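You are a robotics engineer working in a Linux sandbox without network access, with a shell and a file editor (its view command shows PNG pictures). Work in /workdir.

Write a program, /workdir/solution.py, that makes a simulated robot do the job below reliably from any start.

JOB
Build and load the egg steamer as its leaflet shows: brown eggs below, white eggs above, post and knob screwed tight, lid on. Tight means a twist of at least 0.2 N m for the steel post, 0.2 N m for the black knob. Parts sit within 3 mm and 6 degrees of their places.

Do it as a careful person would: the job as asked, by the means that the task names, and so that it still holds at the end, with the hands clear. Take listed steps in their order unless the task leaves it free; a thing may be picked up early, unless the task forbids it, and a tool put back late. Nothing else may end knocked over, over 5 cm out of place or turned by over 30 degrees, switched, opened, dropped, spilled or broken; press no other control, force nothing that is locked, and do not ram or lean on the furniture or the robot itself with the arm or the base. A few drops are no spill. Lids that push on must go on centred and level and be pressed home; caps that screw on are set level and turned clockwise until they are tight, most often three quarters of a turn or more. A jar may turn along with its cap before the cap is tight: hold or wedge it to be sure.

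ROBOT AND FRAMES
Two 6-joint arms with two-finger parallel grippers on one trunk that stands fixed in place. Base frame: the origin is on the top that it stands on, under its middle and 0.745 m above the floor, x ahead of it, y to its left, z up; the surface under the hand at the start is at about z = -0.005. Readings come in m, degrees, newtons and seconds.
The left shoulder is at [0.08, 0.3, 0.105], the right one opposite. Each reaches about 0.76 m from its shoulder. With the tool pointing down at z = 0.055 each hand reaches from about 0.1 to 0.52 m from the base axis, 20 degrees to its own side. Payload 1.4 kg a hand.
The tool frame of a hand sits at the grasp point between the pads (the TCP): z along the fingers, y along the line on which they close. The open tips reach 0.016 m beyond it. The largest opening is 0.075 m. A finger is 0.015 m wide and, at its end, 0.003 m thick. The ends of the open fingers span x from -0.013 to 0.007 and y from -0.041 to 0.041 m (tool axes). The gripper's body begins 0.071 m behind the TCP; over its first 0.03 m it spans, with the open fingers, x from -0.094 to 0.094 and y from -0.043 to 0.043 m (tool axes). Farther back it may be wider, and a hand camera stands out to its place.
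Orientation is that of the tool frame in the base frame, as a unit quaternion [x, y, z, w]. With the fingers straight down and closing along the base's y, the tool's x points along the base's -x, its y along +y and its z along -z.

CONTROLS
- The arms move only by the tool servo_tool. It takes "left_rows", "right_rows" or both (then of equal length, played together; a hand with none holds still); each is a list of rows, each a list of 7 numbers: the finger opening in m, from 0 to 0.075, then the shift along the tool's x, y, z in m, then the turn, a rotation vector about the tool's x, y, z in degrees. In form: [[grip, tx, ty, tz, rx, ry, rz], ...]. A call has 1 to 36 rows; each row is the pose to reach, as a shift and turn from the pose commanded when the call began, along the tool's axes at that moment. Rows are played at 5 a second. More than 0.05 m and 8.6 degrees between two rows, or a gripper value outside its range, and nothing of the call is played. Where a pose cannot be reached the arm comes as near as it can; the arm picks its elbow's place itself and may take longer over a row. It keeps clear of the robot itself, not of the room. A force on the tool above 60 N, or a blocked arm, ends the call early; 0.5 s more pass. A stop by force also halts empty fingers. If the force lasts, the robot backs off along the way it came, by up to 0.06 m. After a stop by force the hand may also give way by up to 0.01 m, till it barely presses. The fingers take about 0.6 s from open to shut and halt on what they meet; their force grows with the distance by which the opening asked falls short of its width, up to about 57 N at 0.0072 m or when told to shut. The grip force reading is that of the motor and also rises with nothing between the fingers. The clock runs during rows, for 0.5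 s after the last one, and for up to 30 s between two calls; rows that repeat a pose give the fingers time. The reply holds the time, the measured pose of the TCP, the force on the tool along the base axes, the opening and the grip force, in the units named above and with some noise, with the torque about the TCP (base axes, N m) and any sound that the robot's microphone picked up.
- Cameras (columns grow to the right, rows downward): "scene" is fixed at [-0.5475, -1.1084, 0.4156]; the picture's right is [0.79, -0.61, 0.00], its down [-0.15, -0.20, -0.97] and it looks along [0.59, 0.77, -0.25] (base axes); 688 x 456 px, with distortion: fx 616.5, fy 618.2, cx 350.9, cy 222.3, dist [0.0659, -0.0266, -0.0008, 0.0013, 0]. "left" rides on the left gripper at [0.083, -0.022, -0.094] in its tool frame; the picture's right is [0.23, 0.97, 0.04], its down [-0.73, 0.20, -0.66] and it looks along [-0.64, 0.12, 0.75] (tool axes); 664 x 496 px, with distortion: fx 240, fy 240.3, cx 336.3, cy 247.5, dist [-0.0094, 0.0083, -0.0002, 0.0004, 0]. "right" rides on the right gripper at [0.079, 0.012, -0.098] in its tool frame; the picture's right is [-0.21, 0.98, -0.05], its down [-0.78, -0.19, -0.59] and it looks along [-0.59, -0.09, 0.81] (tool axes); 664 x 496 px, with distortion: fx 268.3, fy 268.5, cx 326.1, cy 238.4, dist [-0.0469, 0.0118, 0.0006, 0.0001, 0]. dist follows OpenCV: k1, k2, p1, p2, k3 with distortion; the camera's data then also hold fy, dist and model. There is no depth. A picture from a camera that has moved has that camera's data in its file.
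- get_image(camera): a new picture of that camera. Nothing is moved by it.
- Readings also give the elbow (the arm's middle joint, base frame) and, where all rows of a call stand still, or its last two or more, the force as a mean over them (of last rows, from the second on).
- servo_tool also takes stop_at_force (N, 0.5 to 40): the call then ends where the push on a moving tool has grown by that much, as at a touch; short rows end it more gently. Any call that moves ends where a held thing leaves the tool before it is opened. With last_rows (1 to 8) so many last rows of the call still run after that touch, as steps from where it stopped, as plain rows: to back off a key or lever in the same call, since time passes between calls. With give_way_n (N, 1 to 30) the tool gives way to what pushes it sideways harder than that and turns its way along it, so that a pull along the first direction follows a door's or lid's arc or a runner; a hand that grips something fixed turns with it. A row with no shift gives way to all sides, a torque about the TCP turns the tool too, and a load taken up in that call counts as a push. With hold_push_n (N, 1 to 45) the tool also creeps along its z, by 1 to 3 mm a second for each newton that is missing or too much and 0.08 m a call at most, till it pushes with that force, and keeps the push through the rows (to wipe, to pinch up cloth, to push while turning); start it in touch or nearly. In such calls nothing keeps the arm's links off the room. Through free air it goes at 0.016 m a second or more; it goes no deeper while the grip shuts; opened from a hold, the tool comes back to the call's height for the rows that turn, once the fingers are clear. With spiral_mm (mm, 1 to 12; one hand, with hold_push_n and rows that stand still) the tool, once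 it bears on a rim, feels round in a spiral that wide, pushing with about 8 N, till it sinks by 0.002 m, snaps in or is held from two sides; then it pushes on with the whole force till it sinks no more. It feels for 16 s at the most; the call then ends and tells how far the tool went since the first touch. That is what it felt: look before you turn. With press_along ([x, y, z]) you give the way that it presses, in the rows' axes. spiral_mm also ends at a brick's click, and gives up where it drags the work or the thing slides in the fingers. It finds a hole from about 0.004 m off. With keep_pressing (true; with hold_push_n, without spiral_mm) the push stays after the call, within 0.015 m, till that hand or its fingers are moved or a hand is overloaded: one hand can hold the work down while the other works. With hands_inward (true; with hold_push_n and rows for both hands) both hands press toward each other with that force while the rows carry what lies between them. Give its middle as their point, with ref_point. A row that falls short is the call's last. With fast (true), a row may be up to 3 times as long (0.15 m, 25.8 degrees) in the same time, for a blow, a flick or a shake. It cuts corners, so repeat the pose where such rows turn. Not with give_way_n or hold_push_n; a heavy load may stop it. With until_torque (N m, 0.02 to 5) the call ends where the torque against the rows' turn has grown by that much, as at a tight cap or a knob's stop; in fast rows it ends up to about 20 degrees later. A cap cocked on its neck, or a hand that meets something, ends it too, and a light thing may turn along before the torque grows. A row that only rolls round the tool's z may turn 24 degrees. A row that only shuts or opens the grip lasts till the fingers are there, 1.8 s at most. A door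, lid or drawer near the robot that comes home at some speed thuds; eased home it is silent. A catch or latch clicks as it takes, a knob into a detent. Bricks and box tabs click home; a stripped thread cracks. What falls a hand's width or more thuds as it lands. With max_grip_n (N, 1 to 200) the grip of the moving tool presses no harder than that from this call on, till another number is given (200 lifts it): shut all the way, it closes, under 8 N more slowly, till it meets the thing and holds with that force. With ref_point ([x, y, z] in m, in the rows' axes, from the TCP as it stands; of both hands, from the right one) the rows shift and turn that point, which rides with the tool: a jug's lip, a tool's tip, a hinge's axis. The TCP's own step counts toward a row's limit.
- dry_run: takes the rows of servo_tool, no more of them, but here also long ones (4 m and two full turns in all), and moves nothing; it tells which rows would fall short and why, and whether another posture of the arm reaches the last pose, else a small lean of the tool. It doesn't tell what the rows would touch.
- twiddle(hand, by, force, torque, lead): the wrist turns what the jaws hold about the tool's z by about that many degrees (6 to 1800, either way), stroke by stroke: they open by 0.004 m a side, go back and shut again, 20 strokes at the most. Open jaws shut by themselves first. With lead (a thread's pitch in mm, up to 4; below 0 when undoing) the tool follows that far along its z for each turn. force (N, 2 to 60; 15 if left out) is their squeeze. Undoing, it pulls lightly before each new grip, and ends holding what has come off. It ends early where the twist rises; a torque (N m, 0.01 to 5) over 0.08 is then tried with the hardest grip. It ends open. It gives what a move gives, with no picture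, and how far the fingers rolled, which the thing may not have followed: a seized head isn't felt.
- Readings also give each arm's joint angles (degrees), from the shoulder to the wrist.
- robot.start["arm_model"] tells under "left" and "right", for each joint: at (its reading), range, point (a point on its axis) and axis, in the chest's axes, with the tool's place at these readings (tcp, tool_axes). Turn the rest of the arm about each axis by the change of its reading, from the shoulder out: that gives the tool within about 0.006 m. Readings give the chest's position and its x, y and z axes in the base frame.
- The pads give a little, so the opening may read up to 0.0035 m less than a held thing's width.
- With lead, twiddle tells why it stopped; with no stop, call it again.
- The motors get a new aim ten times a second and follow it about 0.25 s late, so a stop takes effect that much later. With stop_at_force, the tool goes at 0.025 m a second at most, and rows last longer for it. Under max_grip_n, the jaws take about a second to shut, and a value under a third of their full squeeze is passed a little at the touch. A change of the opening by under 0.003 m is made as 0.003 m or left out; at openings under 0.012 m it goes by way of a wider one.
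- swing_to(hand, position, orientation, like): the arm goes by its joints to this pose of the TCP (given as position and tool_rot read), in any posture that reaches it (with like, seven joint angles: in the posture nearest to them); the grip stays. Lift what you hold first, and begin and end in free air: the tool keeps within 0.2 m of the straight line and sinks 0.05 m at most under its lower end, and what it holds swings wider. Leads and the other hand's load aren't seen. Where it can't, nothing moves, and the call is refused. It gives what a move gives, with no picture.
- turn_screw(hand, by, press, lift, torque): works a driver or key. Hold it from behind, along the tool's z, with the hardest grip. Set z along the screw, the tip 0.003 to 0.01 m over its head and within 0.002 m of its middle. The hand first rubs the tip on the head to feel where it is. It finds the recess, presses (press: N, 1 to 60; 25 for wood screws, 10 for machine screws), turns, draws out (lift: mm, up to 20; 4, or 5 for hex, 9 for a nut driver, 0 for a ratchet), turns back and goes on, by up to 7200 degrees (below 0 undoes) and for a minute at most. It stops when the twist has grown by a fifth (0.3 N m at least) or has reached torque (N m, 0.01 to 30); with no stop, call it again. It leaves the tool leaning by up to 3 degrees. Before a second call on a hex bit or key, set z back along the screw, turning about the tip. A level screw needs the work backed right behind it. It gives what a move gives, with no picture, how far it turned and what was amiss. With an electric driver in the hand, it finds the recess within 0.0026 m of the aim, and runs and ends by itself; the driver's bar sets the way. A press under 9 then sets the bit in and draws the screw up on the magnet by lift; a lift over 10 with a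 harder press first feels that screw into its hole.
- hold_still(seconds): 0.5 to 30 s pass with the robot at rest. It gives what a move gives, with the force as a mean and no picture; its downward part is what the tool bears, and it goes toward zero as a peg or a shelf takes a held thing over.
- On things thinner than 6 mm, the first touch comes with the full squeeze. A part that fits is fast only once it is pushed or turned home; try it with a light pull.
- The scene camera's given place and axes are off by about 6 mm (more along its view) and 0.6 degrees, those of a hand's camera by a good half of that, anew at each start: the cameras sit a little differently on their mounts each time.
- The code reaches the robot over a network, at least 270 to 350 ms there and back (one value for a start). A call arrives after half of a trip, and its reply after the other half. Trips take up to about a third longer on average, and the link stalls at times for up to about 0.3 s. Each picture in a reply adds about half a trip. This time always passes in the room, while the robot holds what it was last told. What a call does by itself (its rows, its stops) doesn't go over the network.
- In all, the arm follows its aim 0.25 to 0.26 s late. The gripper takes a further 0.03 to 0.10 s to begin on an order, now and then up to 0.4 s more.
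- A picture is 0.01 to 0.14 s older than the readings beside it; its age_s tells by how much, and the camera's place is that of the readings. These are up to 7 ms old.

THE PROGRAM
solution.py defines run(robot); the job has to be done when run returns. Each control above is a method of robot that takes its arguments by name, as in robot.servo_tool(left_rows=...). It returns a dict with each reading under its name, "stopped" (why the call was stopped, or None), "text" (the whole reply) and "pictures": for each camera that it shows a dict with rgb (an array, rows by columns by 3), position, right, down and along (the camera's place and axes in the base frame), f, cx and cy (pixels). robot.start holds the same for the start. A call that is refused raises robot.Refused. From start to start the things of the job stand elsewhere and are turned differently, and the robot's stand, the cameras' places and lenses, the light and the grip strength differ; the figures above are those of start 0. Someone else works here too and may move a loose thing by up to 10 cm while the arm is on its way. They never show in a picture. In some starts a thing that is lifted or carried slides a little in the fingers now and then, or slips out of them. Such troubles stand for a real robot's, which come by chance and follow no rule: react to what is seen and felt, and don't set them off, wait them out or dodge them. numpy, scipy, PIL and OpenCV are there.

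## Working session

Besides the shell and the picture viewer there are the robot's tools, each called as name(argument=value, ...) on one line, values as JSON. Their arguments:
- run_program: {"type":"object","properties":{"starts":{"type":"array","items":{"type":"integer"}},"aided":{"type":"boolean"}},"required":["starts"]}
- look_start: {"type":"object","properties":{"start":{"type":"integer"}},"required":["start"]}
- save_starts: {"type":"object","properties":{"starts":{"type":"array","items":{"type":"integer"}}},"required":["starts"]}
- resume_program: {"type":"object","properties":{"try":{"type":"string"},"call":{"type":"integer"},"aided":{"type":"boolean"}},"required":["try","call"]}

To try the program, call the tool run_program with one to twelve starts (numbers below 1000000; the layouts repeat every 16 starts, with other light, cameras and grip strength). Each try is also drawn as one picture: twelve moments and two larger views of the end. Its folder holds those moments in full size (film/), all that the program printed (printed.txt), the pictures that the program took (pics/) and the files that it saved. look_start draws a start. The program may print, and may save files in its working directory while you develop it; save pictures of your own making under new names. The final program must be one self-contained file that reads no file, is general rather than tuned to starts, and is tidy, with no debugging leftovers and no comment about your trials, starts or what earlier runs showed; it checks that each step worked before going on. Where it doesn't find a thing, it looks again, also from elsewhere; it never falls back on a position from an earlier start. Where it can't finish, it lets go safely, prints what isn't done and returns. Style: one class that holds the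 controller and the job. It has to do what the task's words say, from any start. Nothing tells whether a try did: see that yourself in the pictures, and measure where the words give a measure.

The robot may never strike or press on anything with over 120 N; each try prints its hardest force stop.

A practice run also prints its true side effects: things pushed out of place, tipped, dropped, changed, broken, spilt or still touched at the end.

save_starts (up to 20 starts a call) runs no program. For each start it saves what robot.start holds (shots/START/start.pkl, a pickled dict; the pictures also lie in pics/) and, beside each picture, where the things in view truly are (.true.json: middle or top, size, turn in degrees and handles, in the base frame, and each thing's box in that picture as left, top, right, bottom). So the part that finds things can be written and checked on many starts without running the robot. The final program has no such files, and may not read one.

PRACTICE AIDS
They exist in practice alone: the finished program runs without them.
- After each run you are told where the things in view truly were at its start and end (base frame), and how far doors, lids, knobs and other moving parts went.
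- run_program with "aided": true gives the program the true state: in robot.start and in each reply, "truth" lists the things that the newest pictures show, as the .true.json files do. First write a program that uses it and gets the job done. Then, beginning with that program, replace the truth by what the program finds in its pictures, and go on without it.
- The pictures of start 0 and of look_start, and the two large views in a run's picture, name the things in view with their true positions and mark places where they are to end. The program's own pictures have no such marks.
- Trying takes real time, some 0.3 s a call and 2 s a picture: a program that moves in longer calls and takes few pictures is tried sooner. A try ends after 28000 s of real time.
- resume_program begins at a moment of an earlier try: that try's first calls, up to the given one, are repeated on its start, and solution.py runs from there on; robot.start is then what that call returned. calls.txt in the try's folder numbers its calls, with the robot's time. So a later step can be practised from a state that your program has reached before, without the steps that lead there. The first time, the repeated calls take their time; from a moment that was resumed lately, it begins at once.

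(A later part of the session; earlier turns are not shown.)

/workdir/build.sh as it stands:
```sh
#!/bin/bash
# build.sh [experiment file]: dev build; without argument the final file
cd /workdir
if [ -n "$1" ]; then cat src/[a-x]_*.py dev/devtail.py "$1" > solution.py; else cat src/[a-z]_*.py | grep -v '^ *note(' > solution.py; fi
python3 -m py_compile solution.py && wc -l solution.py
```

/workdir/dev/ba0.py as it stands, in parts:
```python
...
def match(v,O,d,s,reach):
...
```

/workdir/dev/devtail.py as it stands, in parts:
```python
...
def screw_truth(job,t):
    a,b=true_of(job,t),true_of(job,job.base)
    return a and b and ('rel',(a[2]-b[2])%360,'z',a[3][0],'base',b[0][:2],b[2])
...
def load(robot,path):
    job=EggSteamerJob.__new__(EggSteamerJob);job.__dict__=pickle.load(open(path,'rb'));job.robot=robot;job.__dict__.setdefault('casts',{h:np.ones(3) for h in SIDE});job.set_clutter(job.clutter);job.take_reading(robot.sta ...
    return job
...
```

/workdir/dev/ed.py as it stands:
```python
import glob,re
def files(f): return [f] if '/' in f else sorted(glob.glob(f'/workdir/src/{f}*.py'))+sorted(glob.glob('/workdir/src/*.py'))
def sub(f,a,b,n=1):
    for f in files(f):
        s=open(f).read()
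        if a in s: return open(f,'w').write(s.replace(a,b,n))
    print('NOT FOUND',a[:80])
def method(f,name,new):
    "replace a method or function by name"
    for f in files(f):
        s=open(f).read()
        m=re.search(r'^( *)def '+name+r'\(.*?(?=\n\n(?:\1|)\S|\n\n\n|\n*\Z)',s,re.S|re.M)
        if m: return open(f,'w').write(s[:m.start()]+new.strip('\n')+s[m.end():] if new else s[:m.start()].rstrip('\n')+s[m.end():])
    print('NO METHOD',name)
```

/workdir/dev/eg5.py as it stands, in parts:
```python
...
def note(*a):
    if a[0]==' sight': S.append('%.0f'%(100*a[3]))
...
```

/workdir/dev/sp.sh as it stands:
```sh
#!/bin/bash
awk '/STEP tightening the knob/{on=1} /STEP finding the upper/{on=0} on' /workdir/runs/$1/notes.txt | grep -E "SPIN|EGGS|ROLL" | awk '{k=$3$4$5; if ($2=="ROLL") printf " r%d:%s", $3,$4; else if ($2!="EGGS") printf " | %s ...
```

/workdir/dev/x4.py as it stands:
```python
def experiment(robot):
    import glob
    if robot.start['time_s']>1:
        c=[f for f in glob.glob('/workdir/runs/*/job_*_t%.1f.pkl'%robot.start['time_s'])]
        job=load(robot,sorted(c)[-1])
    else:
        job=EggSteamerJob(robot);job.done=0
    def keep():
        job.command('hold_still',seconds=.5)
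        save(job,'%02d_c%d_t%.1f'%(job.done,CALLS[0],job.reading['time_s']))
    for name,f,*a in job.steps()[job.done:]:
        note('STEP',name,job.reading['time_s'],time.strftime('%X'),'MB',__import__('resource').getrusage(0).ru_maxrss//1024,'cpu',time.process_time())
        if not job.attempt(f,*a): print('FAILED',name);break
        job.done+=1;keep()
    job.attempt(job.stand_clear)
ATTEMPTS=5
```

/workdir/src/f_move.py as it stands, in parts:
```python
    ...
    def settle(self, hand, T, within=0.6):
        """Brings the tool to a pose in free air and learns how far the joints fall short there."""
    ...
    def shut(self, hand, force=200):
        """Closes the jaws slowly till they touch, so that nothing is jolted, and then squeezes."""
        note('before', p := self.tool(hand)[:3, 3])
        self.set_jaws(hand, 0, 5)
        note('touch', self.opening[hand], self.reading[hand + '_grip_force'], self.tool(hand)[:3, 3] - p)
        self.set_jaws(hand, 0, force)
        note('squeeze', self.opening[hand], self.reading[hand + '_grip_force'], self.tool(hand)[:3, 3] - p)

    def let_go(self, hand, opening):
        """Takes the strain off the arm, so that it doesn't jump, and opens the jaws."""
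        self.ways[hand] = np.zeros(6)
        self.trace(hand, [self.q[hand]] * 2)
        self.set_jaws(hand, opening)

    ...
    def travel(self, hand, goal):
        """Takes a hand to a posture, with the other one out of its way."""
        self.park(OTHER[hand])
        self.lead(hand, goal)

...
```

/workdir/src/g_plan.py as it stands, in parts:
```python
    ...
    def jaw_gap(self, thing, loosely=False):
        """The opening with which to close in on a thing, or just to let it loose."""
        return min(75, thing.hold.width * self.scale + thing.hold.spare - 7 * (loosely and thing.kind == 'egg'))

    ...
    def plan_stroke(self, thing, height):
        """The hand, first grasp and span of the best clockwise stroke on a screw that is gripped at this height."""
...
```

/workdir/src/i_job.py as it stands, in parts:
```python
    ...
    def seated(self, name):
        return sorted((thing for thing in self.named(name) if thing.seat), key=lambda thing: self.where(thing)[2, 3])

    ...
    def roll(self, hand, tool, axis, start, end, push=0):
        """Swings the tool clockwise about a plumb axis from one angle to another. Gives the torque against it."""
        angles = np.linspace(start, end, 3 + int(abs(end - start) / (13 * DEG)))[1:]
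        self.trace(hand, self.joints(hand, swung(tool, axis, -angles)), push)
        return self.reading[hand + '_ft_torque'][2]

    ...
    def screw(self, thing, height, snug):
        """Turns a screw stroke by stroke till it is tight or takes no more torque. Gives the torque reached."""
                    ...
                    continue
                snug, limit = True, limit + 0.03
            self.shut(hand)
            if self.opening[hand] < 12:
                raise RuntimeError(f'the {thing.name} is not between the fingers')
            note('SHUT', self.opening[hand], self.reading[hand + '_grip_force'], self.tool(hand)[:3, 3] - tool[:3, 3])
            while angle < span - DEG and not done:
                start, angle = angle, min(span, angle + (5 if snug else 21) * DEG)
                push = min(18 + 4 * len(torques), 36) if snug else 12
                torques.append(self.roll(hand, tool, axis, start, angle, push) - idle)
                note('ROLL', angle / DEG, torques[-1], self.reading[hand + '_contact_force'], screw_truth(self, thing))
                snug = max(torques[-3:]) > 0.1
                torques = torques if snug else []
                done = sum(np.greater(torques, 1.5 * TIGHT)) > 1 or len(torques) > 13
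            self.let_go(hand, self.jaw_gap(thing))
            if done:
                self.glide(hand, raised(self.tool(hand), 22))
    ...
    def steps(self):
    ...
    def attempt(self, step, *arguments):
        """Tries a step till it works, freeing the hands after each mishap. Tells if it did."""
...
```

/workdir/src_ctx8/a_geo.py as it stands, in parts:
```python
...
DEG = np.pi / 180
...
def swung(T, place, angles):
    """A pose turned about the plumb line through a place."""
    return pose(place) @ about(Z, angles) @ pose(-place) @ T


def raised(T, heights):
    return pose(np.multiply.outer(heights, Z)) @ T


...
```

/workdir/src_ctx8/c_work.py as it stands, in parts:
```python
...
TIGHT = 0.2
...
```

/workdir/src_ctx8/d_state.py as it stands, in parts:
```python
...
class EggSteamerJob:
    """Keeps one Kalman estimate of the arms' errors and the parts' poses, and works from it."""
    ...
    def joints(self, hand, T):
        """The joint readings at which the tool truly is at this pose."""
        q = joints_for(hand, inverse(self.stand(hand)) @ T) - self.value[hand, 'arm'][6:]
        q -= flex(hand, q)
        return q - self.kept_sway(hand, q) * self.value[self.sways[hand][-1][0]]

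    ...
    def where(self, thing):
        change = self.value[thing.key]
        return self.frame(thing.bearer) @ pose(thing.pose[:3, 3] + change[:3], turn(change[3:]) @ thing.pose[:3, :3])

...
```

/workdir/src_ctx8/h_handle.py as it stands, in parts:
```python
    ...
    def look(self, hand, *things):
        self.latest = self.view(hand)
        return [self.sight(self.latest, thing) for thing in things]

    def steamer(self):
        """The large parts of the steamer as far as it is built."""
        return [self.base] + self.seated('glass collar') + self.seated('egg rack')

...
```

View /workdir/runs/047_start302/film.png

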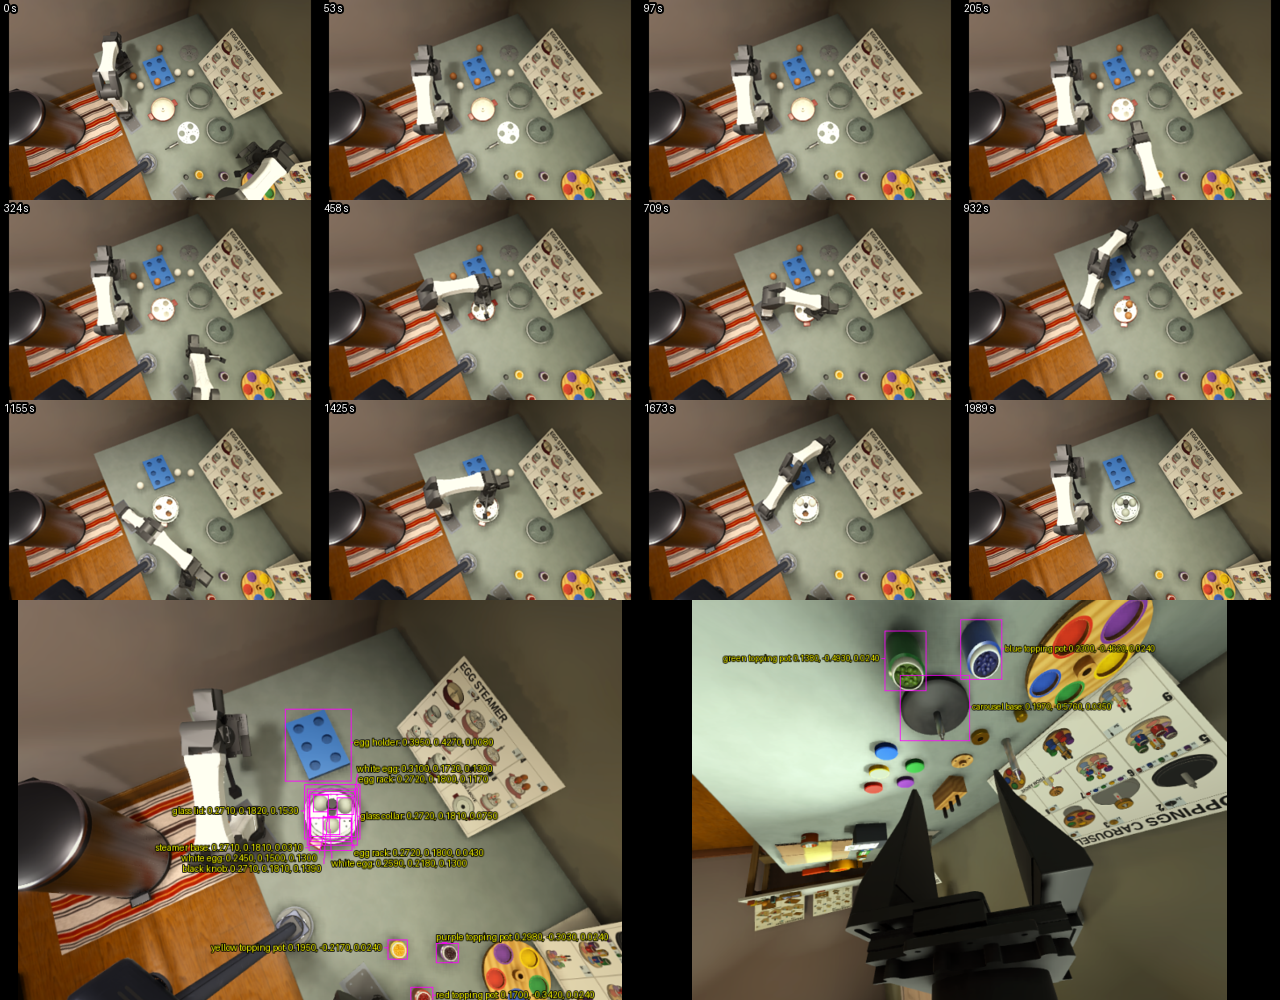

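```bash
cd /workdir; ls runs/047_start302 runs/047_start302/film; for s in 94 110; do awk '/STEP tightening the post/{on=1} /STEP finding the lower/{on=0} on' runs/043_start$s/notes.txt | grep -E "ROLL|TIGHT|STROKE" | tail -14 | cut -c1-130; dev/sp.sh 043_start$s | rev | cut -c1-150 | rev; done
```

```text
runs/047_start302:
calls.txt
film
film.png
pics
printed.txt
solution.py

runs/047_start302/film:
00_0s.png
01_53s.png
02_97s.png
03_205s.png
04_324s.png
05_458s.png
06_709s.png
07_932s.png
08_1155s.png
09_1425s.png
10_1673s.png
11_1989s.png
239 ROLL 126.00 -0.03 [2.1, -3.6, 10.7] ('rel', 348.0, 'z', 52.0, 'base', [261.0, 194.0], 173.0)
240 ROLL 147.00 -0.02 [1.0, -1.4, 9.1] ('rel', 327.0, 'z', 52.0, 'base', [261.0, 194.0], 173.0)
241 ROLL 168.00 0.01 [1.8, -1.6, 9.8] ('rel', 306.0, 'z', 52.0, 'base', [261.0, 194.0], 173.0)
248 ROLL 21.00 0.02 [-2.5, 0.4, 9.3] ('rel', 285.0, 'z', 52.0, 'base', [260.0, 194.0], 173.0)
249 ROLL 42.00 0.04 [-3.5, 0.9, 8.5] ('rel', 264.0, 'z', 52.0, 'base', [260.0, 194.0], 173.0)
250 ROLL 63.00 -0.01 [-2.9, 1.0, 8.8] ('rel', 243.0, 'z', 52.0, 'base', [260.0, 194.0], 173.0)
251 ROLL 84.00 0.00 [-2.4, 2.9, 7.7] ('rel', 222.0, 'z', 52.0, 'base', [260.0, 194.0], 173.0)
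252 ROLL 105.00 0.07 [1.0, 0.8, 6.4] ('rel', 201.0, 'z', 52.0, 'base', [261.0, 194.0], 173.0)
253 ROLL 126.00 0.17 [1.7, -0.9, 8.8] ('rel', 191.0, 'z', 52.0, 'base', [260.0, 194.0], 163.0)
254 ROLL 131.00 0.22 [0.7, -1.1, 17.2] ('rel', 190.0, 'z', 52.0, 'base', [259.0, 194.0], 160.0)
255 ROLL 136.00 0.22 [1.7, -0.1, 21.4] ('rel', 189.0, 'z', 52.0, 'base', [258.0, 194.0], 156.0)
256 ROLL 141.00 0.30 [1.2, 0.3, 23.4] ('rel', 189.0, 'z', 52.0, 'base', [259.0, 194.0], 152.0)
257 ROLL 146.00 0.30 [0.9, -0.5, 26.6] ('rel', 188.0, 'z', 52.0, 'base', [259.0, 195.0], 148.0)
260 TIGHT steel post 0.30
266 ROLL 168.00 0.04 [0.7, 0.2, 9.6] ('rel', 333.0, 'z', 52.0, 'base', [262.0, 195.0], 174.0)
273 ROLL 21.00 0.02 [-3.2, 2.9, 9.3] ('rel', 312.0, 'z', 52.0, 'base', [262.0, 195.0], 174.0)
274 ROLL 42.00 0.00 [0.1, 0.6, 10.1] ('rel', 291.0, 'z', 52.0, 'base', [262.0, 195.0], 174.0)
275 ROLL 63.00 0.04 [-3.6, 1.9, 7.3] ('rel', 270.0, 'z', 52.0, 'base', [262.0, 195.0], 174.0)
276 ROLL 84.00 0.02 [-3.1, 1.6, 7.8] ('rel', 249.0, 'z', 52.0, 'base', [262.0, 195.0], 174.0)
277 ROLL 105.00 0.02 [2.6, -0.9, 9.0] ('rel', 228.0, 'z', 52.0, 'base', [263.0, 195.0], 174.0)
278 ROLL 126.00 0.12 [1.7, -1.7, 8.8] ('rel', 213.0, 'z', 52.0, 'base', [261.0, 195.0], 170.0)
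279 ROLL 131.00 0.23 [1.8, -0.1, 19.1] ('rel', 211.0, 'z', 52.0, 'base', [260.0, 196.0], 167.0)
280 ROLL 136.00 0.29 [0.3, -0.4, 18.2] ('rel', 211.0, 'z', 52.0, 'base', [260.0, 195.0], 164.0)
281 ROLL 141.00 0.21 [0.5, 0.1, 20.8] ('rel', 211.0, 'z', 52.0, 'base', [260.0, 195.0], 164.0)
282 ROLL 146.00 0.22 [1.7, 0.4, 25.5] ('rel', 211.0, 'z', 52.0, 'base', [260.0, 195.0], 163.0)
283 ROLL 151.00 0.32 [1.2, -1.2, 27.1] ('rel', 210.0, 'z', 52.0, 'base', [260.0, 195.0], 162.0)
284 ROLL 156.00 0.31 [-0.7, -1.5, 26.2] ('rel', 210.0, 'z', 52.0, 'base', [260.0, 197.0], 158.0)
287 TIGHT steel post 0.31bash: rev: command not found
bash: rev: command not found
bash: rev: command not found
bash: rev: command not found
```

```bash
cd /workdir && cat > dev/tq.py <<'E'
import sys,re,glob
for f in sorted(glob.glob('/workdir/runs/0[234]*/notes.txt')):
    if f.split('/')[-2][:3] not in sys.argv[2:]: continue
    rows=[]
    for l in open(f):
        m=re.match(r"\d+ ROLL (\S+) (\S+) \[.*, (\S+)\] \('rel', (\S+), 'z'.*\], (\S+)\)",l)
        if m: rows.append([float(x) for x in m.groups()])
        if ' TIGHT ' in l:
            if sys.argv[1] in l and rows:
                end=rows[-1][3];i=len(rows)-1
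                while i>0 and (rows[i][3]-end+5)%360<32: i-=1
                print(f.split('/')[-2][4:].replace('start',''),' '.join('%d:%d'%((r[3]-end+5)%360-5,r[1]*100) for r in rows[i:][:16]),'| base',int((rows[i][4]-rows[-1][4]+180)%360-180),'F',rows[-1][2])
            rows=[]
E
python3 dev/tq.py post 029 032 038 043; echo; python3 dev/tq.py knob 038 043
```

```text
63 43:-1 23:-1 5:24 2:37 0:38 | base 4 F 14.3
64 27:8 7:16 3:26 1:38 0:41 | base 0 F 15.4
65 28:5 8:28 4:28 1:46 0:44 | base 0 F 17.5
66 45:1 23:7 8:28 4:31 0:56 | base 3 F 13.7
71 27:3 7:19 5:21 5:22 3:25 1:32 1:25 1:21 0:10 0:25 0:22 0:19 0:22 0:28 0:31 | base 0 F 22.0
76 29:6 10:11 7:11 4:23 4:21 4:18 3:24 3:13 3:10 3:15 2:17 3:19 2:18 2:20 2:20 2:17 | base 91 F 25.9
72 36:2 16:4 3:39 0:41 | base 7 F 10.5
73 40:0 19:0 2:31 0:48 | base 0 F 13.7
75 45:-2 24:0 6:23 3:30 1:38 0:53 | base 6 F 17.5
84 36:1 15:9 1:32 0:52 | base 7 F 13.2
92 27:24 25:30 25:23 25:18 25:19 25:14 25:12 25:19 25:18 24:16 24:7 24:13 24:18 24:20 24:8 22:30 | base 7 F 22.3
94 40:3 19:4 5:16 4:18 3:19 2:24 2:28 1:27 0:36 0:34 | base 31 F 23.4
101 40:6 19:4 1:32 0:31 | base 0 F 11.3
103 44:-3 23:5 6:17 4:26 3:27 1:32 0:32 | base 15 F 19.9
104 28:4 8:16 5:23 3:28 0:35 0:37 | base 10 F 18.1
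111 43:3 22:1 4:30 0:40 | base 0 F 12.2
75 43:4 23:3 4:27 0:37 0:37 | base 0 F 15.6
94 35:0 14:1 4:13 5:17 4:19 4:24 3:21 2:28 2:25 1:24 1:24 1:33 1:28 0:32 | base 51 F 25.6
103 45:0 24:-1 7:22 3:30 0:43 | base 5 F 20.5
108 30:22 26:19 21:14 15:23 10:28 6:27 2:39 0:44 | base 3 F 21.8
110 39:2 18:2 3:12 1:23 1:28 1:21 1:22 0:32 0:31 | base 16 F 26.2
91 47:2 26:6 7:15 3:39 0:44 | base 0 F 21.0
94 34:0 13:7 3:17 2:22 1:22 1:30 0:30 | base 25 F 26.6
98 41:-1 20:2 5:24 2:39 0:36 | base 8 F 22.5

101 27:9 22:23 18:18 13:23 8:28 4:34 0:41 | base 0 F 25.0
103 27:12 22:12 19:13 14:23 9:28 5:31 0:33 | base 1 F 23.9
104 45:7 25:10 6:34 5:23 0:32 | base 4 F 15.1
111 39:6 19:16 14:18 9:24 4:32 0:35 | base 0 F 23.8
75 35:3 18:16 13:14 9:34 5:30 0:35 | base 0 F 21.2
94 32:7 13:21 11:18 10:27 7:21 5:30 1:27 1:35 0:31 | base 20 F 24.9
103 96:1 19:18 14:24 9:28 5:31 0:42 | base -7 F 26.4
108 20:15 18:20 15:24 12:27 10:24 9:30 4:28 0:44 | base 0 F 24.7
110 18:12 14:19 9:26 5:30 0:35 | base 0 F 27.3
91 14:17 9:23 5:30 0:44 | base 0 F 23.8
94 18:16 13:22 8:24 4:30 0:37 | base 1 F 27.3
98 23:17 18:16 14:23 9:31 5:30 0:35 | base 0 F 27.0
```

```bash
cd /workdir && for r in 043_start108 029_start76; do awk '/STEP tightening the post/{on=1} /STEP finding the lower/{on=0} on' runs/$r/notes.txt | grep -E "ROLL|TIGHT|STROKE|IDLE|SHUT" | tail -42 | sed -E "s/\('rel', /rel /; s/'z', /z /; s/'base', //; s/\.0([,)\]])/\1/g" | awk '{ if ($2=="ROLL") printf "%s:%s F%s r%s z%s b%s | ", $3+0,$4,$7+0,$9+0,$11+0,$NF+0; else printf "\n%s\n", substr($0,1,60)}'; echo; done; sed -n 12,24p src/b_shapes.py
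```

```text
42:0.07 F8 r109 z45 b-108 | 63:0.00 F9.7 r88 z45 b-108 | 84:0.00 F9.6 r67 z45 b-108 | 96:0.00 F6.8 r55 z45 b-108 | 
385 SHUT 15.80 53.30 [ 0.15 -0.28 -1.11]
21:0.03 F10.5 r34 z45 b-108 | 42:0.02 F10.5 r14 z45 b-108 | 63:0.03 F11.3 r353 z45 b-108 | 84:0.21 F10.1 r338 z45 b-108 | 89:0.27 F18.5 r336 z45 b-108 | 94:0.24 F18.9 r334 z45 b-108 | 96:0.19 F22 r334 z45 b-108 | 
398 SHUT 15.80 50.50 [ 0.04 -0.28 -1.63]
5:0.17 F27.8 r334 z45 b-108 | 10:0.14 F23.2 r334 z45 b-108 | 15:0.04 F24.1 r335 z45 b-109 | 20:0.13 F24.1 r335 z45 b-109 | 25:0.13 F22.6 r335 z45 b-109 | 30:0.15 F22.1 r335 z45 b-109 | 35:0.11 F20.2 r335 z45 b-109 | 40:0.08 F21.1 r335 z45 b-109 | 45:0.20 F20.5 r335 z45 b-109 | 50:0.23 F19.6 r335 z45 b-109 | 
411 STROKE right 96.00 8.00

419 IDLE 0.05

423 SHUT 21.40 48.80 [-0.02 -0.2  -0.03]
5:0.29 F16.4 r333 z45 b-109 | 10:0.25 F19.5 r333 z45 b-109 | 15:0.15 F21.1 r332 z45 b-109 | 20:-0.16 F24.3 r332 z45 b-109 | 25:-0.19 F22.7 r333 z45 b-109 | 30:-0.07 F23.9 r333 z45 b-109 | 51:0.22 F1.9 r322 z45 b-114 | 56:0.22 F9.9 r317 z45 b-114 | 61:0.19 F13.4 r313 z44 b-114 | 66:0.14 F17.2 r308 z44 b-114 | 71:0.23 F21.1 r302 z44 b-114 | 76:0.28 F22.8 r297 z44 b-114 | 81:0.27 F22.2 r293 z44 b-114 | 86:0.39 F22.6 r289 z44 b-115 | 91:0.44 F21.8 r287 z44 b-117 | 
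441 TIGHT steel post 0.39

21:-0.01 F6.4 r132 z45 b-121 | 42:0.04 F4.3 r112 z45 b-122 | 63:0.05 F3 r91 z45 b-122 | 84:0.05 F5.1 r70 z45 b-122 | 96:0.02 F4.8 r57 z45 b-122 | 
329 SHUT 16.00 53.00
21:0.06 F4 r38 z45 b-123 | 42:0.02 F4.2 r17 z45 b-123 | 63:0.06 F7.5 r356 z45 b-124 | 84:0.11 F5.1 r337 z45 b-126 | 89:0.11 F13 r334 z45 b-127 | 94:0.23 F17.4 r331 z45 b-129 | 96:0.21 F18.8 r331 z45 b-130 | 
342 SHUT 15.60 53.40
5:0.18 F20.5 r331 z45 b-131 | 10:0.24 F19.7 r330 z45 b-132 | 15:0.13 F21.8 r330 z45 b-132 | 20:0.10 F19 r330 z45 b-132 | 25:0.15 F19 r330 z45 b-132 | 30:0.17 F18 r329 z45 b-133 | 35:0.19 F17.4 r330 z45 b-137 | 40:0.18 F18.6 r329 z45 b-140 | 45:0.20 F17.8 r329 z45 b-144 | 50:0.20 F17.5 r329 z45 b-149 | 
355 STROKE right 96.00 8.00

363 IDLE 0.05

370 SHUT 21.30 53.60
5:0.17 F10.6 r329 z45 b-153 | 10:0.16 F11.6 r329 z45 b-158 | 15:0.14 F12.6 r328 z45 b-162 | 20:0.21 F17.4 r328 z45 b-167 | 25:0.20 F18 r329 z45 b-172 | 30:0.25 F21.4 r329 z45 b-177 | 35:0.21 F23.4 r328 z45 b179 | 40:0.25 F26.3 r328 z45 b174 | 45:0.28 F25.3 r328 z45 b169 | 50:0.24 F26.3 r328 z45 b164 | 55:0.24 F25.4 r327 z45 b160 | 60:0.22 F25.9 r327 z45 b155 | 65:0.26 F25.8 r327 z45 b150 | 70:0.25 F25.9 r327 z45 b145 | 
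387 TIGHT steel post 0.26

    'rack': dict(rings=[(59.8, 1.9, 60), (9.7, 14, 14), (3.5, 14.4, 6)],
                 flanks=[(10.6, 3, 10.7, 13, 2)],
                 solids=[(0, 10.5, 0, 14.4), (0, 60, 0, 2)]),
    'post': dict(rings=[(11.05, 0.4, 16), (8.05, 51.9, 12), (2.5, 76.1, 5)],
                 flanks=[(8.55, 10, 8.45, 51, 9), (11.45, 3, 8.45, 9, 2), (2.75, 54, 2.75, 75, 5)],
                 solids=[(0, 11.4, 0, 4), (0, 8.5, 0, 52), (0, 3, 0, 76)]),
    'knob': dict(rings=[(11.2, 0.3, 20), (11.25, 21.2, 20), (8.6, 24.3, 12)],
                 flanks=[(11.15, 1, 11.25, 21, 5)],
                 solids=[(0, 11.3, 0, 21.4), (0, 9.1, 0, 24.5)]),
    'collar': dict(rings=[(66.2, 74.9, 48), (64.2, 75.3, 48), (70.8, -0.7, 40), (70.8, 9.6, 40), (63.9, 9.4, 40)],
                   flanks=[(66.9, 12, 66.9, 70, 6)],
                   solids=[(67.5, 71, 0, 9.6), (63.8, 71, 7, 9.6), (63.8, 66.6, 72.4, 75.2)],
                   glass=[(63.8, 66.6, 8, 75.2)], hollow=[(0, 66, 0, 66)]),
```

```bash
cd /workdir && grep -h "EXTRA" runs/0[234]*/notes.txt | grep -oE "'[a-z _]*(sound|heard|micro)[a-z _]*': [^}]{0,80}" | sed -E 's/[0-9.]+/N/g' | sort | uniq -c; grep -h EXTRA runs/0[34]*/notes.txt | grep -oE "\{'[a-z_ ]+" | sort | uniq -c; python3 - <<'E'
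import re,glob,collections
D=collections.defaultdict(list)
for f in sorted(glob.glob('/workdir/runs/0[1234]*/notes.txt')):
    s=int(f.split('/')[-2].split('start')[1]);last=None
    for l in open(f):
        m=re.match(r"\d+ ROLL (\S+) (\S+) .*\('rel', (\S+), 'z', (\S+),",l)
        if m: last=m.groups()
        if ' TIGHT steel' in l and last: D[s%16].append('%d:%d(%s)'%(s,float(last[2]),l.split()[-1]))
for k in sorted(D): print(k,*D[k])
E
awk '$1>=423 && $1<=439' runs/043_start108/notes.txt | grep -E "ROLL|EXTRA" | cut -c1-110
```

```text
      2 'heard': 'crash'
      1 'heard': 'crash', 'stopped in row N (left hand)': 'the held thing left the tool; the comm
      2 {'heard
    251 {'left hand would fall short
      3 {'right hand out of reach
     19 {'right hand would fall short
     50 {'stopped
0 0:180(0.32) 0:183(0.31) 64:175(0.38)
1 1:120(0.41) 1:232(0.30) 65:222(0.44)
2 50:36(0.32) 66:32(0.31) 98:77(0.36)
3 51:67(0.34) 51:66(0.32)
4 4:89(0.47) 52:94(0.33) 84:84(0.32)
5 53:241(0.32) 53:239(0.32) 101:240(0.31)
6 54:28(0.32)
7 7:94(0.50) 7:113(0.34) 71:113(0.31) 103:116(0.32) 103:124(0.30)
8 8:136(0.37) 56:178(0.34) 56:149(0.34) 72:137(0.39) 104:187(0.35)
9 57:35(0.31) 57:39(0.31) 73:32(0.31)
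10 58:337(0.36) 58:262(0.34)
11 59:52(0.38) 75:271(0.38) 75:57(0.37) 91:53(0.39)
12 60:297(0.32) 76:327(0.26) 92:301(0.30) 108:287(0.39)
14 62:229(0.24) 94:179(0.34) 94:197(0.32) 110:210(0.31) 94:188(0.30)
15 47:325(0.33) 63:78(0.37) 111:74(0.30)
424 ROLL 5.00 0.29 [1.9, -0.1, 16.4] ('rel', 333.0, 'z', 45.0, 'base', [196.0, -355.0], -109.0)
425 ROLL 10.00 0.25 [2.8, 1.6, 19.5] ('rel', 333.0, 'z', 45.0, 'base', [196.0, -355.0], -109.0)
426 ROLL 15.00 0.15 [2.2, 2.0, 21.1] ('rel', 332.0, 'z', 45.0, 'base', [196.0, -355.0], -109.0)
427 ROLL 20.00 -0.16 [2.4, 0.0, 24.3] ('rel', 332.0, 'z', 45.0, 'base', [196.0, -355.0], -109.0)
428 ROLL 25.00 -0.19 [2.7, 3.5, 22.7] ('rel', 333.0, 'z', 45.0, 'base', [196.0, -355.0], -109.0)
429 ROLL 30.00 -0.07 [1.5, 3.3, 23.9] ('rel', 333.0, 'z', 45.0, 'base', [196.0, -355.0], -109.0)
430 ROLL 51.00 0.22 [1.5, 0.0, 1.9] ('rel', 322.0, 'z', 45.0, 'base', [196.0, -357.0], -114.0)
431 ROLL 56.00 0.22 [3.9, 2.2, 9.9] ('rel', 317.0, 'z', 45.0, 'base', [196.0, -357.0], -114.0)
432 ROLL 61.00 0.19 [4.0, 1.6, 13.4] ('rel', 313.0, 'z', 44.0, 'base', [196.0, -357.0], -114.0)
433 ROLL 66.00 0.14 [2.5, 2.3, 17.2] ('rel', 308.0, 'z', 44.0, 'base', [196.0, -357.0], -114.0)
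434 ROLL 71.00 0.23 [4.0, -0.4, 21.1] ('rel', 302.0, 'z', 44.0, 'base', [196.0, -357.0], -114.0)
435 ROLL 76.00 0.28 [4.8, -0.1, 22.8] ('rel', 297.0, 'z', 44.0, 'base', [196.0, -357.0], -114.0)
436 ROLL 81.00 0.27 [6.7, 2.7, 22.2] ('rel', 293.0, 'z', 44.0, 'base', [195.0, -357.0], -114.0)
437 ROLL 86.00 0.39 [4.6, -0.7, 22.6] ('rel', 289.0, 'z', 44.0, 'base', [194.0, -357.0], -115.0)
438 ROLL 91.00 0.44 [4.4, -0.6, 21.8] ('rel', 287.0, 'z', 44.0, 'base', [193.0, -356.0], -117.0)
```

```bash
cd /workdir && cat > dev/tq2.py <<'E'
import re,glob,collections,numpy as np,sys
for part in ('steel','black'):
  D=collections.defaultdict(list)
  for f in sorted(glob.glob('/workdir/runs/0[2-9]*/notes.txt')):
    s=int(f.split('/')[-2].split('start')[1]);R=[]
    for l in open(f):
        m=re.match(r"\d+ (?:ROLL|SPIN) (\S+) (\S+) .*\('rel', (\S+), 'z', (\S+),",l)
        if m: R.append([float(x) for x in m.groups()]+[' ROLL' in l])
        if ' TIGHT ' in l:
            if part in l and R:
                R=np.array(R);u=np.r_[0,np.cumsum((-np.diff(R[:,2])+30)%360-30)]+R[0,0]
                sn=np.flatnonzero((R[:,1]>.12)&(R[:,4]>0)&(u>u[-1]-90))
                D[s%16].append('%d:%d-%d(%s)'%(s,u[sn[0]],u[-1]-u[sn[0]],l.split()[-1][2:]))
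            R=[]
  print(part)
  for k in sorted(D): print(k,*D[k])
E
python3 dev/tq2.py
```

```text
steel
0 64:1609-7(38)
1 65:1462-8(44)
2 50:1378-2(32) 66:1376-8(31) 98:1377-5(36)
3 51:1227-4(34) 51:1227-5(32)
4 52:1245-1(33) 84:1249-1(32)
5 53:1212-8(32) 101:1211-1(31)
6 54:1297-7(32)
7 71:1296-7(31) 103:1296-6(32) 103:1295-7(30)
8 56:1206-5(34) 72:1206-3(39) 104:1195-8(35)
9 57:1334-0(31) 57:1333-0(31) 73:1335-2(31)
10 58:21-0(36) 58:21-0(34)
11 59:1188-15(38) 75:1190-6(38) 75:1189-4(37) 91:1189-7(39)
12 76:1696-4(26) 92:1699-27(30) 108:1698-51(39)
14 94:1287-5(34) 94:1288-4(32) 110:1293-1(31) 94:1288-3(30)
15 47:1375-5(33) 63:1380-5(37) 111:1380-4(30)
black
0 64:2140-28(31)
1 65:2493-7(33)
2 50:2626-27(33) 66:2651-17(35) 66:2626-23(35) 98:2624-23(31)
3 51:1908-23(33) 51:1901-32(32)
4 52:2295-17(34) 84:2292-9(32)
5 53:2636-18(36) 101:2621-32(34)
6 54:2200-24(31)
7 71:1981-22(38) 103:1974-19(31) 103:1978-19(31) 103:1967-19(32) 103:1980-18(38) 103:1966-24(33)
8 56:2345-14(32) 72:2328-28(34) 104:2344-6(32)
9 57:2144-14(35) 73:2136-21(40) 73:2143-5(33)
10 58:21-0(32) 58:21-0(33)
11 59:2038-19(30) 75:2037-26(32) 75:2044-18(34) 91:2049-14(30)
12 76:2346-18(31) 92:2352-4(33) 108:2344-20(30)
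14 94:2006-16(31) 94:2007-13(31) 94:2119-14(32) 110:2007-14(30) 94:2000-18(30)
15 47:1996-8(33) 63:1996-13(32) 111:1983-19(32)
```

```bash
cd /workdir && cat > dev/x8.py <<'E'
def experiment(robot):
    job=EggSteamerJob(robot);job.done=0
    S=job.steps()
    for name,f,*a in [S[0],S[2],S[3][:4]]:
        note('STEP',name,job.reading['time_s'])
        if not job.attempt(f,*a): print('FAILED',name);break
ATTEMPTS=2
TIGHT=0.27
_t=EggSteamerJob.tighten
def tighten(s,name,h):
    note('TIGHT',name,s.screw(s.seated(name)[0],h,False))
EggSteamerJob.tighten=tighten
E
./build.sh dev/x8.py
```

```text
2212 solution.py
```

run_program(starts=[66,108], aided=true)

```text
start 66: the program ran to its end; ended at 458 s after 206 calls; force stops 0; side effects: the hand isn't clear of steamer post; picture: runs/048_start66/film.png
truly, at the start (base frame, m): steamer base middle [0.278, 0.126, 0.028], turned -117.0 degrees; egg rack middle [0.158, -0.081, 0.007], turned 179.0 degrees; glass collar middle [0.483, -0.19, 0.038], turned 110.0 degrees; egg rack middle [0.448, 0.32, 0.007], turned 169.0 degrees; glass lid middle [0.469, 0.134, 0.039], turned -175.0 degrees; brown egg middle [0.197, 0.308, 0.027], turned 178.0 degrees; brown egg middle [0.426, 0.469, 0.027], turned 158.0 degrees; brown egg middle [0.138, 0.193, 0.027], turned 17.0 degrees; white egg middle [0.248, 0.533, 0.027], turned -159.0 degrees; white egg middle [0.318, 0.382, 0.033], turned -96.0 degrees; white egg middle [0.109, 0.432, 0.027], turned 13.0 degrees; steel post middle [0.247, -0.236, 0.009], turned 99.0 degrees; black knob middle [0.097, 0.001, 0.012], turned -34.0 degrees; purple topping pot middle [0.345, -0.342, 0.025], turned 107.0 degrees; egg holder middle [0.285, 0.38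, 0.008], turned -86.0 degrees; red topping pot middle [0.308, -0.434, 0.025], turned 81.0 degrees
truly, at the end (base frame, m): steamer base middle [0.283, 0.127, 0.028], turned -127.0 degrees; egg rack middle [0.158, -0.081, 0.007], turned 179.0 degrees; glass collar middle [0.483, -0.19, 0.038], turned 110.0 degrees; egg rack middle [0.448, 0.32, 0.007], turned 169.0 degrees; glass lid middle [0.469, 0.134, 0.039], turned -175.0 degrees; brown egg middle [0.197, 0.308, 0.027], turned 178.0 degrees; brown egg middle [0.426, 0.469, 0.027], turned 158.0 degrees; brown egg middle [0.138, 0.193, 0.027], turned 17.0 degrees; white egg middle [0.248, 0.533, 0.027], turned -159.0 degrees; white egg middle [0.318, 0.382, 0.033], turned -96.0 degrees; white egg middle [0.109, 0.432, 0.027], turned 13.0 degrees; steel post middle [0.283, 0.127, 0.086], turned -83.0 degrees; black knob middle [0.097, 0.001, 0.012], turned -34.0 degrees; yellow topping pot middle [0.198, -0.343, 0.025], turned 67.0 degrees; green topping pot middle [0.213, -0.539, 0.025], turned 53.0 degrees; red topping pot middle [0.308, -0.434, 0.025], turned 81.0 degrees

start 108: the program ran to its end; ended at 643 s after 323 calls; force stops 0; side effects: the hand isn't clear of steamer post; picture: runs/048_start108/film.png
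truly, at the start (base frame, m): steamer base middle [0.196, -0.355, 0.026], turned -108.0 degrees; egg rack middle [0.09, -0.556, 0.005], turned -178.0 degrees; glass collar middle [0.347, -0.504, 0.035], turned -180.0 degrees; egg rack middle [0.437, -0.03, 0.005], turned -16.0 degrees; glass lid middle [0.381, -0.225, 0.036], turned 8.0 degrees; brown egg middle [0.407, 0.121, 0.024], turned -22.0 degrees; brown egg middle [0.024, -0.12, 0.024], turned -112.0 degrees; brown egg middle [0.147, -0.099, 0.024], turned -179.0 degrees; white egg middle [0.099, 0.02, 0.024], turned 22.0 degrees; white egg middle [0.194, 0.226, 0.024], turned 116.0 degrees; white egg middle [0.202, -0.217, 0.024], turned -21.0 degrees; steel post middle [0.232, -0.521, 0.007], turned -107.0 degrees; black knob middle [0.196, -0.606, 0.01], turned -40.0 degrees; egg steamer leaflet middle [0.609, -0.298, 0.134], turned -96.0 degrees; egg holder middle [0.266, 0.029, 0.005], turned -95.0 degrees
truly, at the end (base frame, m): steamer base middle [0.197, -0.356, 0.026], turned -110.0 degrees; egg rack middle [0.09, -0.556, 0.005], turned -178.0 degrees; glass collar middle [0.347, -0.504, 0.035], turned -180.0 degrees; egg rack middle [0.437, -0.03, 0.005], turned -16.0 degrees; glass lid middle [0.381, -0.225, 0.036], turned 8.0 degrees; brown egg middle [0.407, 0.121, 0.024], turned -22.0 degrees; brown egg middle [0.024, -0.12, 0.024], turned -112.0 degrees; brown egg middle [0.147, -0.099, 0.024], turned -179.0 degrees; white egg middle [0.099, 0.02, 0.024], turned 22.0 degrees; white egg middle [0.194, 0.226, 0.024], turned 116.0 degrees; white egg middle [0.202, -0.217, 0.024], turned -21.0 degrees; steel post middle [0.197, -0.356, 0.082], turned -138.0 degrees; black knob middle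 [0.196, -0.606, 0.01], turned -40.0 degrees; purple topping pot middle [0.222, -0.709, 0.022], turned 31.0 degrees; yellow topping pot middle [0.103, -0.704, 0.022], turned 41.0 degrees; egg holder middle [0.266, 0.029, 0.005], turned -95.0 degrees
```

```bash
cd /workdir && python3 dev/tq2.py | sed -n '1,15p' | grep -E "^(2|12) "; python3 dev/tq.py post 048; for r in 048_start66 048_start108; do grep ROLL runs/$r/notes.txt | tail -15 | sed -E "s/\('rel', /rel /; s/'z', /z /; s/'base', //; s/\.0([,)\]])/\1/g" | awk '{printf "%s:%s F%s r%s z%s b%s | ", $3+0,$4,$7+0,$9+0,$11+0,$NF+0}'; echo; done
```

```text
2 50:1378-2(32) 66:1376-8(31) 98:1377-5(36) 66:1373-0(58)
12 76:1696-4(26) 92:1699-27(30) 108:1698-51(39) 108:1688-10(22)
108 30:2 10:19 6:14 2:16 2:9 2:3 2:6 0:24 0:22 0:22 0:14 0:7 0:10 0:18 0:16 0:9 | base 1 F 18.9
66 36:-1 15:10 0:37 0:57 0:65 | base 8 F 23.9
126:0.01 F12.6 r289 z48 b-119 | 147:-0.02 F7.9 r268 z48 b-119 | 168:-0.03 F11 r247 z48 b-119 | 21:0.04 F9.8 r227 z48 b-119 | 42:-0.02 F11.7 r206 z48 b-119 | 63:-0.00 F9.7 r185 z48 b-119 | 84:0.03 F7.7 r164 z48 b-119 | 105:-0.00 F9.7 r142 z48 b-119 | 126:0.01 F10.6 r122 z48 b-119 | 147:-0.02 F11.9 r101 z48 b-119 | 168:-0.01 F11.3 r80 z48 b-119 | 21:0.10 F9.8 r59 z48 b-119 | 42:0.37 F10.4 r44 z48 b-122 | 47:0.58 F19.6 r44 z48 b-124 | 52:0.65 F23.9 r44 z48 b-127 | 
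88:0.06 F24.6 r334 z45 b-109 | 96:0.24 F1.8 r332 z45 b-110 | 5:0.22 F21 r332 z45 b-110 | 10:0.22 F22.7 r332 z45 b-110 | 15:0.14 F22.4 r332 z45 b-110 | 20:0.07 F22.3 r332 z45 b-110 | 25:0.10 F23.8 r332 z45 b-110 | 30:0.18 F24.2 r332 z45 b-110 | 35:0.16 F22.6 r332 z45 b-110 | 40:0.09 F22 r332 z45 b-110 | 45:0.18 F20.7 r332 z45 b-110 | 50:0.19 F21 r332 z45 b-110 | 55:0.22 F18.7 r332 z45 b-110 | 60:0.15 F16.1 r332 z45 b-110 | 65:0.06 F18.9 r332 z45 b-110 | 
```

```bash
cd /workdir && cat > dev/x9.py <<'E'
def experiment(robot):
    import glob
    c=[f for f in glob.glob('/workdir/runs/*/job_*_t%.1f.pkl'%robot.start['time_s'])]
    s=job=load(robot,sorted(c)[-1])
    thing=s.seated('steel post')[0]
    hand, grasp, span = s.plan_stroke(thing, 34 * s.scale)
    s.jaws[hand] = s.jaw_gap(thing)
    s.travel(hand, s.joints(hand, raised(s.where(thing) @ grasp, 22)))
    s.look(hand, *s.steamer())
    tool, axis = s.where(thing) @ grasp, s.where(thing)[:3, 3]
    s.settle(hand, raised(tool, 6), 1.5)
    a=0
    for push,back,on in ((30,45,55),(10,45,55),(30,45,70)):
        s.roll(hand, raised(tool, 4), axis, a, 60*DEG);a=60*DEG
        s.settle(hand,swung(tool,axis,-a),1)
        s.shut(hand)
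        note('SWEEP',push)
        for d in [-3]*(back//3)+[3]*(on//3):
            t=s.roll(hand,tool,axis,a,a+d*DEG,push);a+=d*DEG
            r=screw_truth(s,thing)
            note('SW',round(a/DEG),t,s.reading[hand+'_contact_force'][2],int(r[1]),int(r[-1]),s.q[hand][5]/DEG,s.tool(hand)[2,3]-tool[2,3],s.opening[hand])
        s.let_go(hand, s.jaw_gap(thing))
E
cat > dev/sw.sh <<'E'
#!/bin/bash
grep -E "^[0-9]+ (SW|EXTRA)" /workdir/runs/$1/notes.txt | awk '{ if ($2=="SW") {printf "%d:%d/r%d", $3,$4*100,$6; if ($7!=b) printf "(b%d F%d)",$7,$5; b=$7; printf " "} else printf "\n%s\n", substr($0,1,100)} END{print ""}'
E
chmod +x dev/sw.sh; ./build.sh dev/x9.py; ls runs/043_start{98,108,94}/job_04*; grep -n "hold_still" runs/043_start108/calls.txt | sed -n 4p
```

```text
2222 solution.py
runs/043_start108/job_04_c442_t928.5.pkl
runs/043_start94/job_04_c261_t556.2.pkl
runs/043_start98/job_04_c272_t592.1.pkl
441:441 928.5 s hold_still
```

resume_program(try="043_start98", call=272, aided=true)

```text
start 98: the program ran to its end; ended at 781 s after 133 calls; force stops 0; side effects: the hand isn't clear of steamer post; picture: runs/049_start98/film.png
truly, at the start (base frame, m): steamer base middle [0.278, 0.126, 0.028], turned -117.0 degrees; egg rack middle [0.158, -0.081, 0.007], turned 179.0 degrees; glass collar middle [0.483, -0.19, 0.038], turned 110.0 degrees; egg rack middle [0.448, 0.32, 0.007], turned 169.0 degrees; glass lid middle [0.469, 0.134, 0.039], turned -175.0 degrees; brown egg middle [0.197, 0.308, 0.027], turned 178.0 degrees; brown egg middle [0.426, 0.469, 0.027], turned 158.0 degrees; brown egg middle [0.138, 0.193, 0.027], turned 17.0 degrees; white egg middle [0.248, 0.533, 0.027], turned -159.0 degrees; white egg middle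 [0.318, 0.382, 0.033], turned -96.0 degrees; steel post middle [0.246, -0.235, 0.009], turned 99.0 degrees; black knob middle [0.097, 0.001, 0.012], turned -34.0 degrees; purple topping pot middle [0.345, -0.342, 0.025], turned 107.0 degrees; egg holder middle [0.285, 0.38, 0.008], turned -86.0 degrees; red topping pot middle [0.308, -0.434, 0.025], turned 81.0 degrees; bamboo turntable middle [0.466, -0.477, 0.017], turned -96.0 degrees
truly, at the end (base frame, m): steamer base middle [0.289, 0.125, 0.028], turned -155.0 degrees; egg rack middle [0.158, -0.081, 0.007], turned 179.0 degrees; glass collar middle [0.483, -0.19, 0.038], turned 110.0 degrees; egg rack middle [0.289, 0.125, 0.04], turned 84.0 degrees; glass lid middle [0.469, 0.134, 0.039], turned -175.0 degrees; brown egg middle [0.197, 0.308, 0.027], turned 178.0 degrees; brown egg middle [0.426, 0.469, 0.027], turned 158.0 degrees; brown egg middle [0.138, 0.193, 0.027], turned 17.0 degrees; white egg middle [0.248, 0.533, 0.027], turned -159.0 degrees; white egg middle [0.318, 0.382, 0.033], turned -96.0 degrees; white egg middle [0.109, 0.432, 0.027], turned 13.0 degrees; steel post middle [0.289, 0.125, 0.086], turned -79.0 degrees; black knob middle [0.097, 0.001, 0.012], turned -34.0 degrees; yellow topping pot middle [0.198, -0.343, 0.025], turned 67.0 degrees; green topping pot middle [0.213, -0.539, 0.025], turned 53.0 degrees; red topping pot middle [0.308, -0.434, 0.025], turned 81.0 degrees
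```

```bash
cd /workdir && dev/sw.sh 049_start98
```

```text
282 SWEEP 30
57:-18/r77(b-127 F29) 54:-33/r80 51:-25/r83 48:-20/r86 45:-14/r90 42:-10/r93 39:-1/r96 36:-9/r99 33:-3/r102 30:-3/r106 27:-5/r110 24:-7/r113 21:-3/r115 18:-4/r118 15:-5/r121 18:4/r120 21:8/r116 24:5/r114 27:5/r111 30:9/r107 33:7/r105 36:9/r102 39:11/r98 42:11/r96 45:10/r93 48:13/r90 51:18/r87 54:27/r85 57:30/r82 60:32/r80 63:39/r77 66:49/r76(b-128 F26) 69:41/r76(b-131 F24) 
325 SWEEP 10
57:-18/r75(b-130 F10) 54:-31/r76(b-128 F12) 51:-23/r75(b-124 F11) 48:-23/r76(b-122 F9) 45:-19/r76(b-119 F9) 42:-22/r76(b-116 F13) 39:-21/r76(b-113 F11) 36:-23/r76(b-110 F11) 33:-23/r77(b-108 F9) 30:-19/r76(b-104 F10) 27:-22/r77(b-102 F10) 24:-27/r77(b-99 F9) 21:-28/r77(b-96 F11) 18:-22/r77(b-93 F11) 15:-26/r77(b-91 F11) 18:8/r77 21:27/r77(b-93 F8) 24:22/r77(b-96 F9) 27:33/r76(b-98 F11) 30:27/r77(b-101 F7) 33:18/r77(b-104 F6) 36:25/r77(b-107 F8) 39:21/r76(b-109 F8) 42:28/r76(b-112 F9) 45:28/r77(b-115 F10) 48:21/r77(b-118 F9) 51:25/r77(b-121 F9) 54:28/r77(b-124 F9) 57:24/r76(b-126 F9) 60:17/r76(b-129 F8) 63:26/r76(b-132 F9) 66:25/r76(b-135 F10) 69:23/r76(b-138 F8) 
365 SWEEP 30
57:-21/r76 54:-40/r76(b-136 F26) 51:-31/r79 48:-27/r83 45:-18/r86 42:-14/r90 39:-8/r93 36:-7/r96 33:-7/r99 30:-7/r102 27:-4/r106 24:-10/r109 21:-11/r112 18:-3/r115 15:-5/r118 18:5/r116 21:8/r113 24:3/r110 27:10/r107 30:3/r104 33:6/r101 36:6/r101(b-137 F23) 39:6/r99 42:12/r95 45:8/r93 48:15/r90 51:18/r88 54:28/r85 57:33/r82 60:38/r80 63:45/r78(b-138 F23) 66:41/r77(b-140 F24) 69:46/r77(b-142 F24) 72:45/r76(b-144 F23) 75:51/r77(b-147 F23) 78:45/r76(b-149 F23) 81:38/r75(b-152 F24) 84:43/r76(b-155 F22) 
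```

```bash
cd /workdir && sed -i 's/34 \* s.scale/2 * s.scale/; s/((30,45,55),(10,45,55),(30,45,70))/((26,75,81),)/; s/60\*DEG/80*DEG/g' dev/x9.py && ./build.sh dev/x9.py
```

```text
2222 solution.py
```

resume_program(try="043_start108", call=441, aided=true)

```text
start 108: the program ran to its end; ended at 940 s after 0 calls; force stops 0; side effects: the hand isn't clear of steamer post; picture: runs/050_start108/film.png
truly, at the start (base frame, m): steamer base middle [0.196, -0.355, 0.026], turned -108.0 degrees; egg rack middle [0.09, -0.556, 0.005], turned -178.0 degrees; glass collar middle [0.347, -0.504, 0.035], turned -180.0 degrees; egg rack middle [0.437, -0.03, 0.005], turned -16.0 degrees; glass lid middle [0.381, -0.225, 0.036], turned 8.0 degrees; brown egg middle [0.407, 0.121, 0.024], turned -22.0 degrees; brown egg middle [0.024, -0.12, 0.024], turned -112.0 degrees; brown egg middle [0.147, -0.099, 0.024], turned -179.0 degrees; white egg middle [0.099, 0.02, 0.024], turned 22.0 degrees; white egg middle [0.194, 0.226, 0.024], turned 116.0 degrees; white egg middle [0.202, -0.217, 0.024], turned -21.0 degrees; steel post middle [0.232, -0.521, 0.007], turned -107.0 degrees; black knob middle [0.196, -0.606, 0.01], turned -40.0 degrees; egg steamer leaflet middle [0.609, -0.298, 0.134], turned -96.0 degrees; egg holder middle [0.266, 0.029, 0.005], turned -95.0 degrees
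truly, at the end (base frame, m): steamer base middle [0.196, -0.355, 0.026], turned -108.0 degrees; egg rack middle [0.196, -0.355, 0.038], turned 125.0 degrees; glass collar middle [0.347, -0.504, 0.035], turned -180.0 degrees; egg rack middle [0.437, -0.03, 0.005], turned -16.0 degrees; glass lid middle [0.381, -0.225, 0.036], turned 8.0 degrees; brown egg middle [0.407, 0.121, 0.024], turned -22.0 degrees; brown egg middle [0.024, -0.12, 0.024], turned -112.0 degrees; brown egg middle [0.147, -0.099, 0.024], turned -179.0 degrees; white egg middle [0.099, 0.02, 0.024], turned 22.0 degrees; white egg middle [0.194, 0.226, 0.024], turned 116.0 degrees; white egg middle [0.202, -0.217, 0.024], turned -21.0 degrees; steel post middle [0.167, -0.316, 0.039], turned 56.0 degrees; black knob middle [0.196, -0.606, 0.01], turned -40.0 degrees; purple topping pot middle [0.222, -0.709, 0.022], turned 31.0 degrees; yellow topping pot middle [0.103, -0.704, 0.022], turned 41.0 degrees; egg holder middle [0.266, 0.029, 0.005], turned -95.0 degrees
IndexError: list index out of range
```

```bash
cd /workdir && dev/sw.sh 050_start108; grep " SW " runs/050_start108/notes.txt | awk '{printf "%d/%.1f/%.1f ", $5,$9,$10}'
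```

```text
(no output)
```

```bash
cd /workdir && PYTHONPATH=dev python3 - <<'E'
from ed import *
sub('i',"min(18 + 4 * len(torques), 36)","min(18 + 4 * len(torques), 46)")
E
./build.sh dev/x4.py
```

```text
2216 solution.py
```

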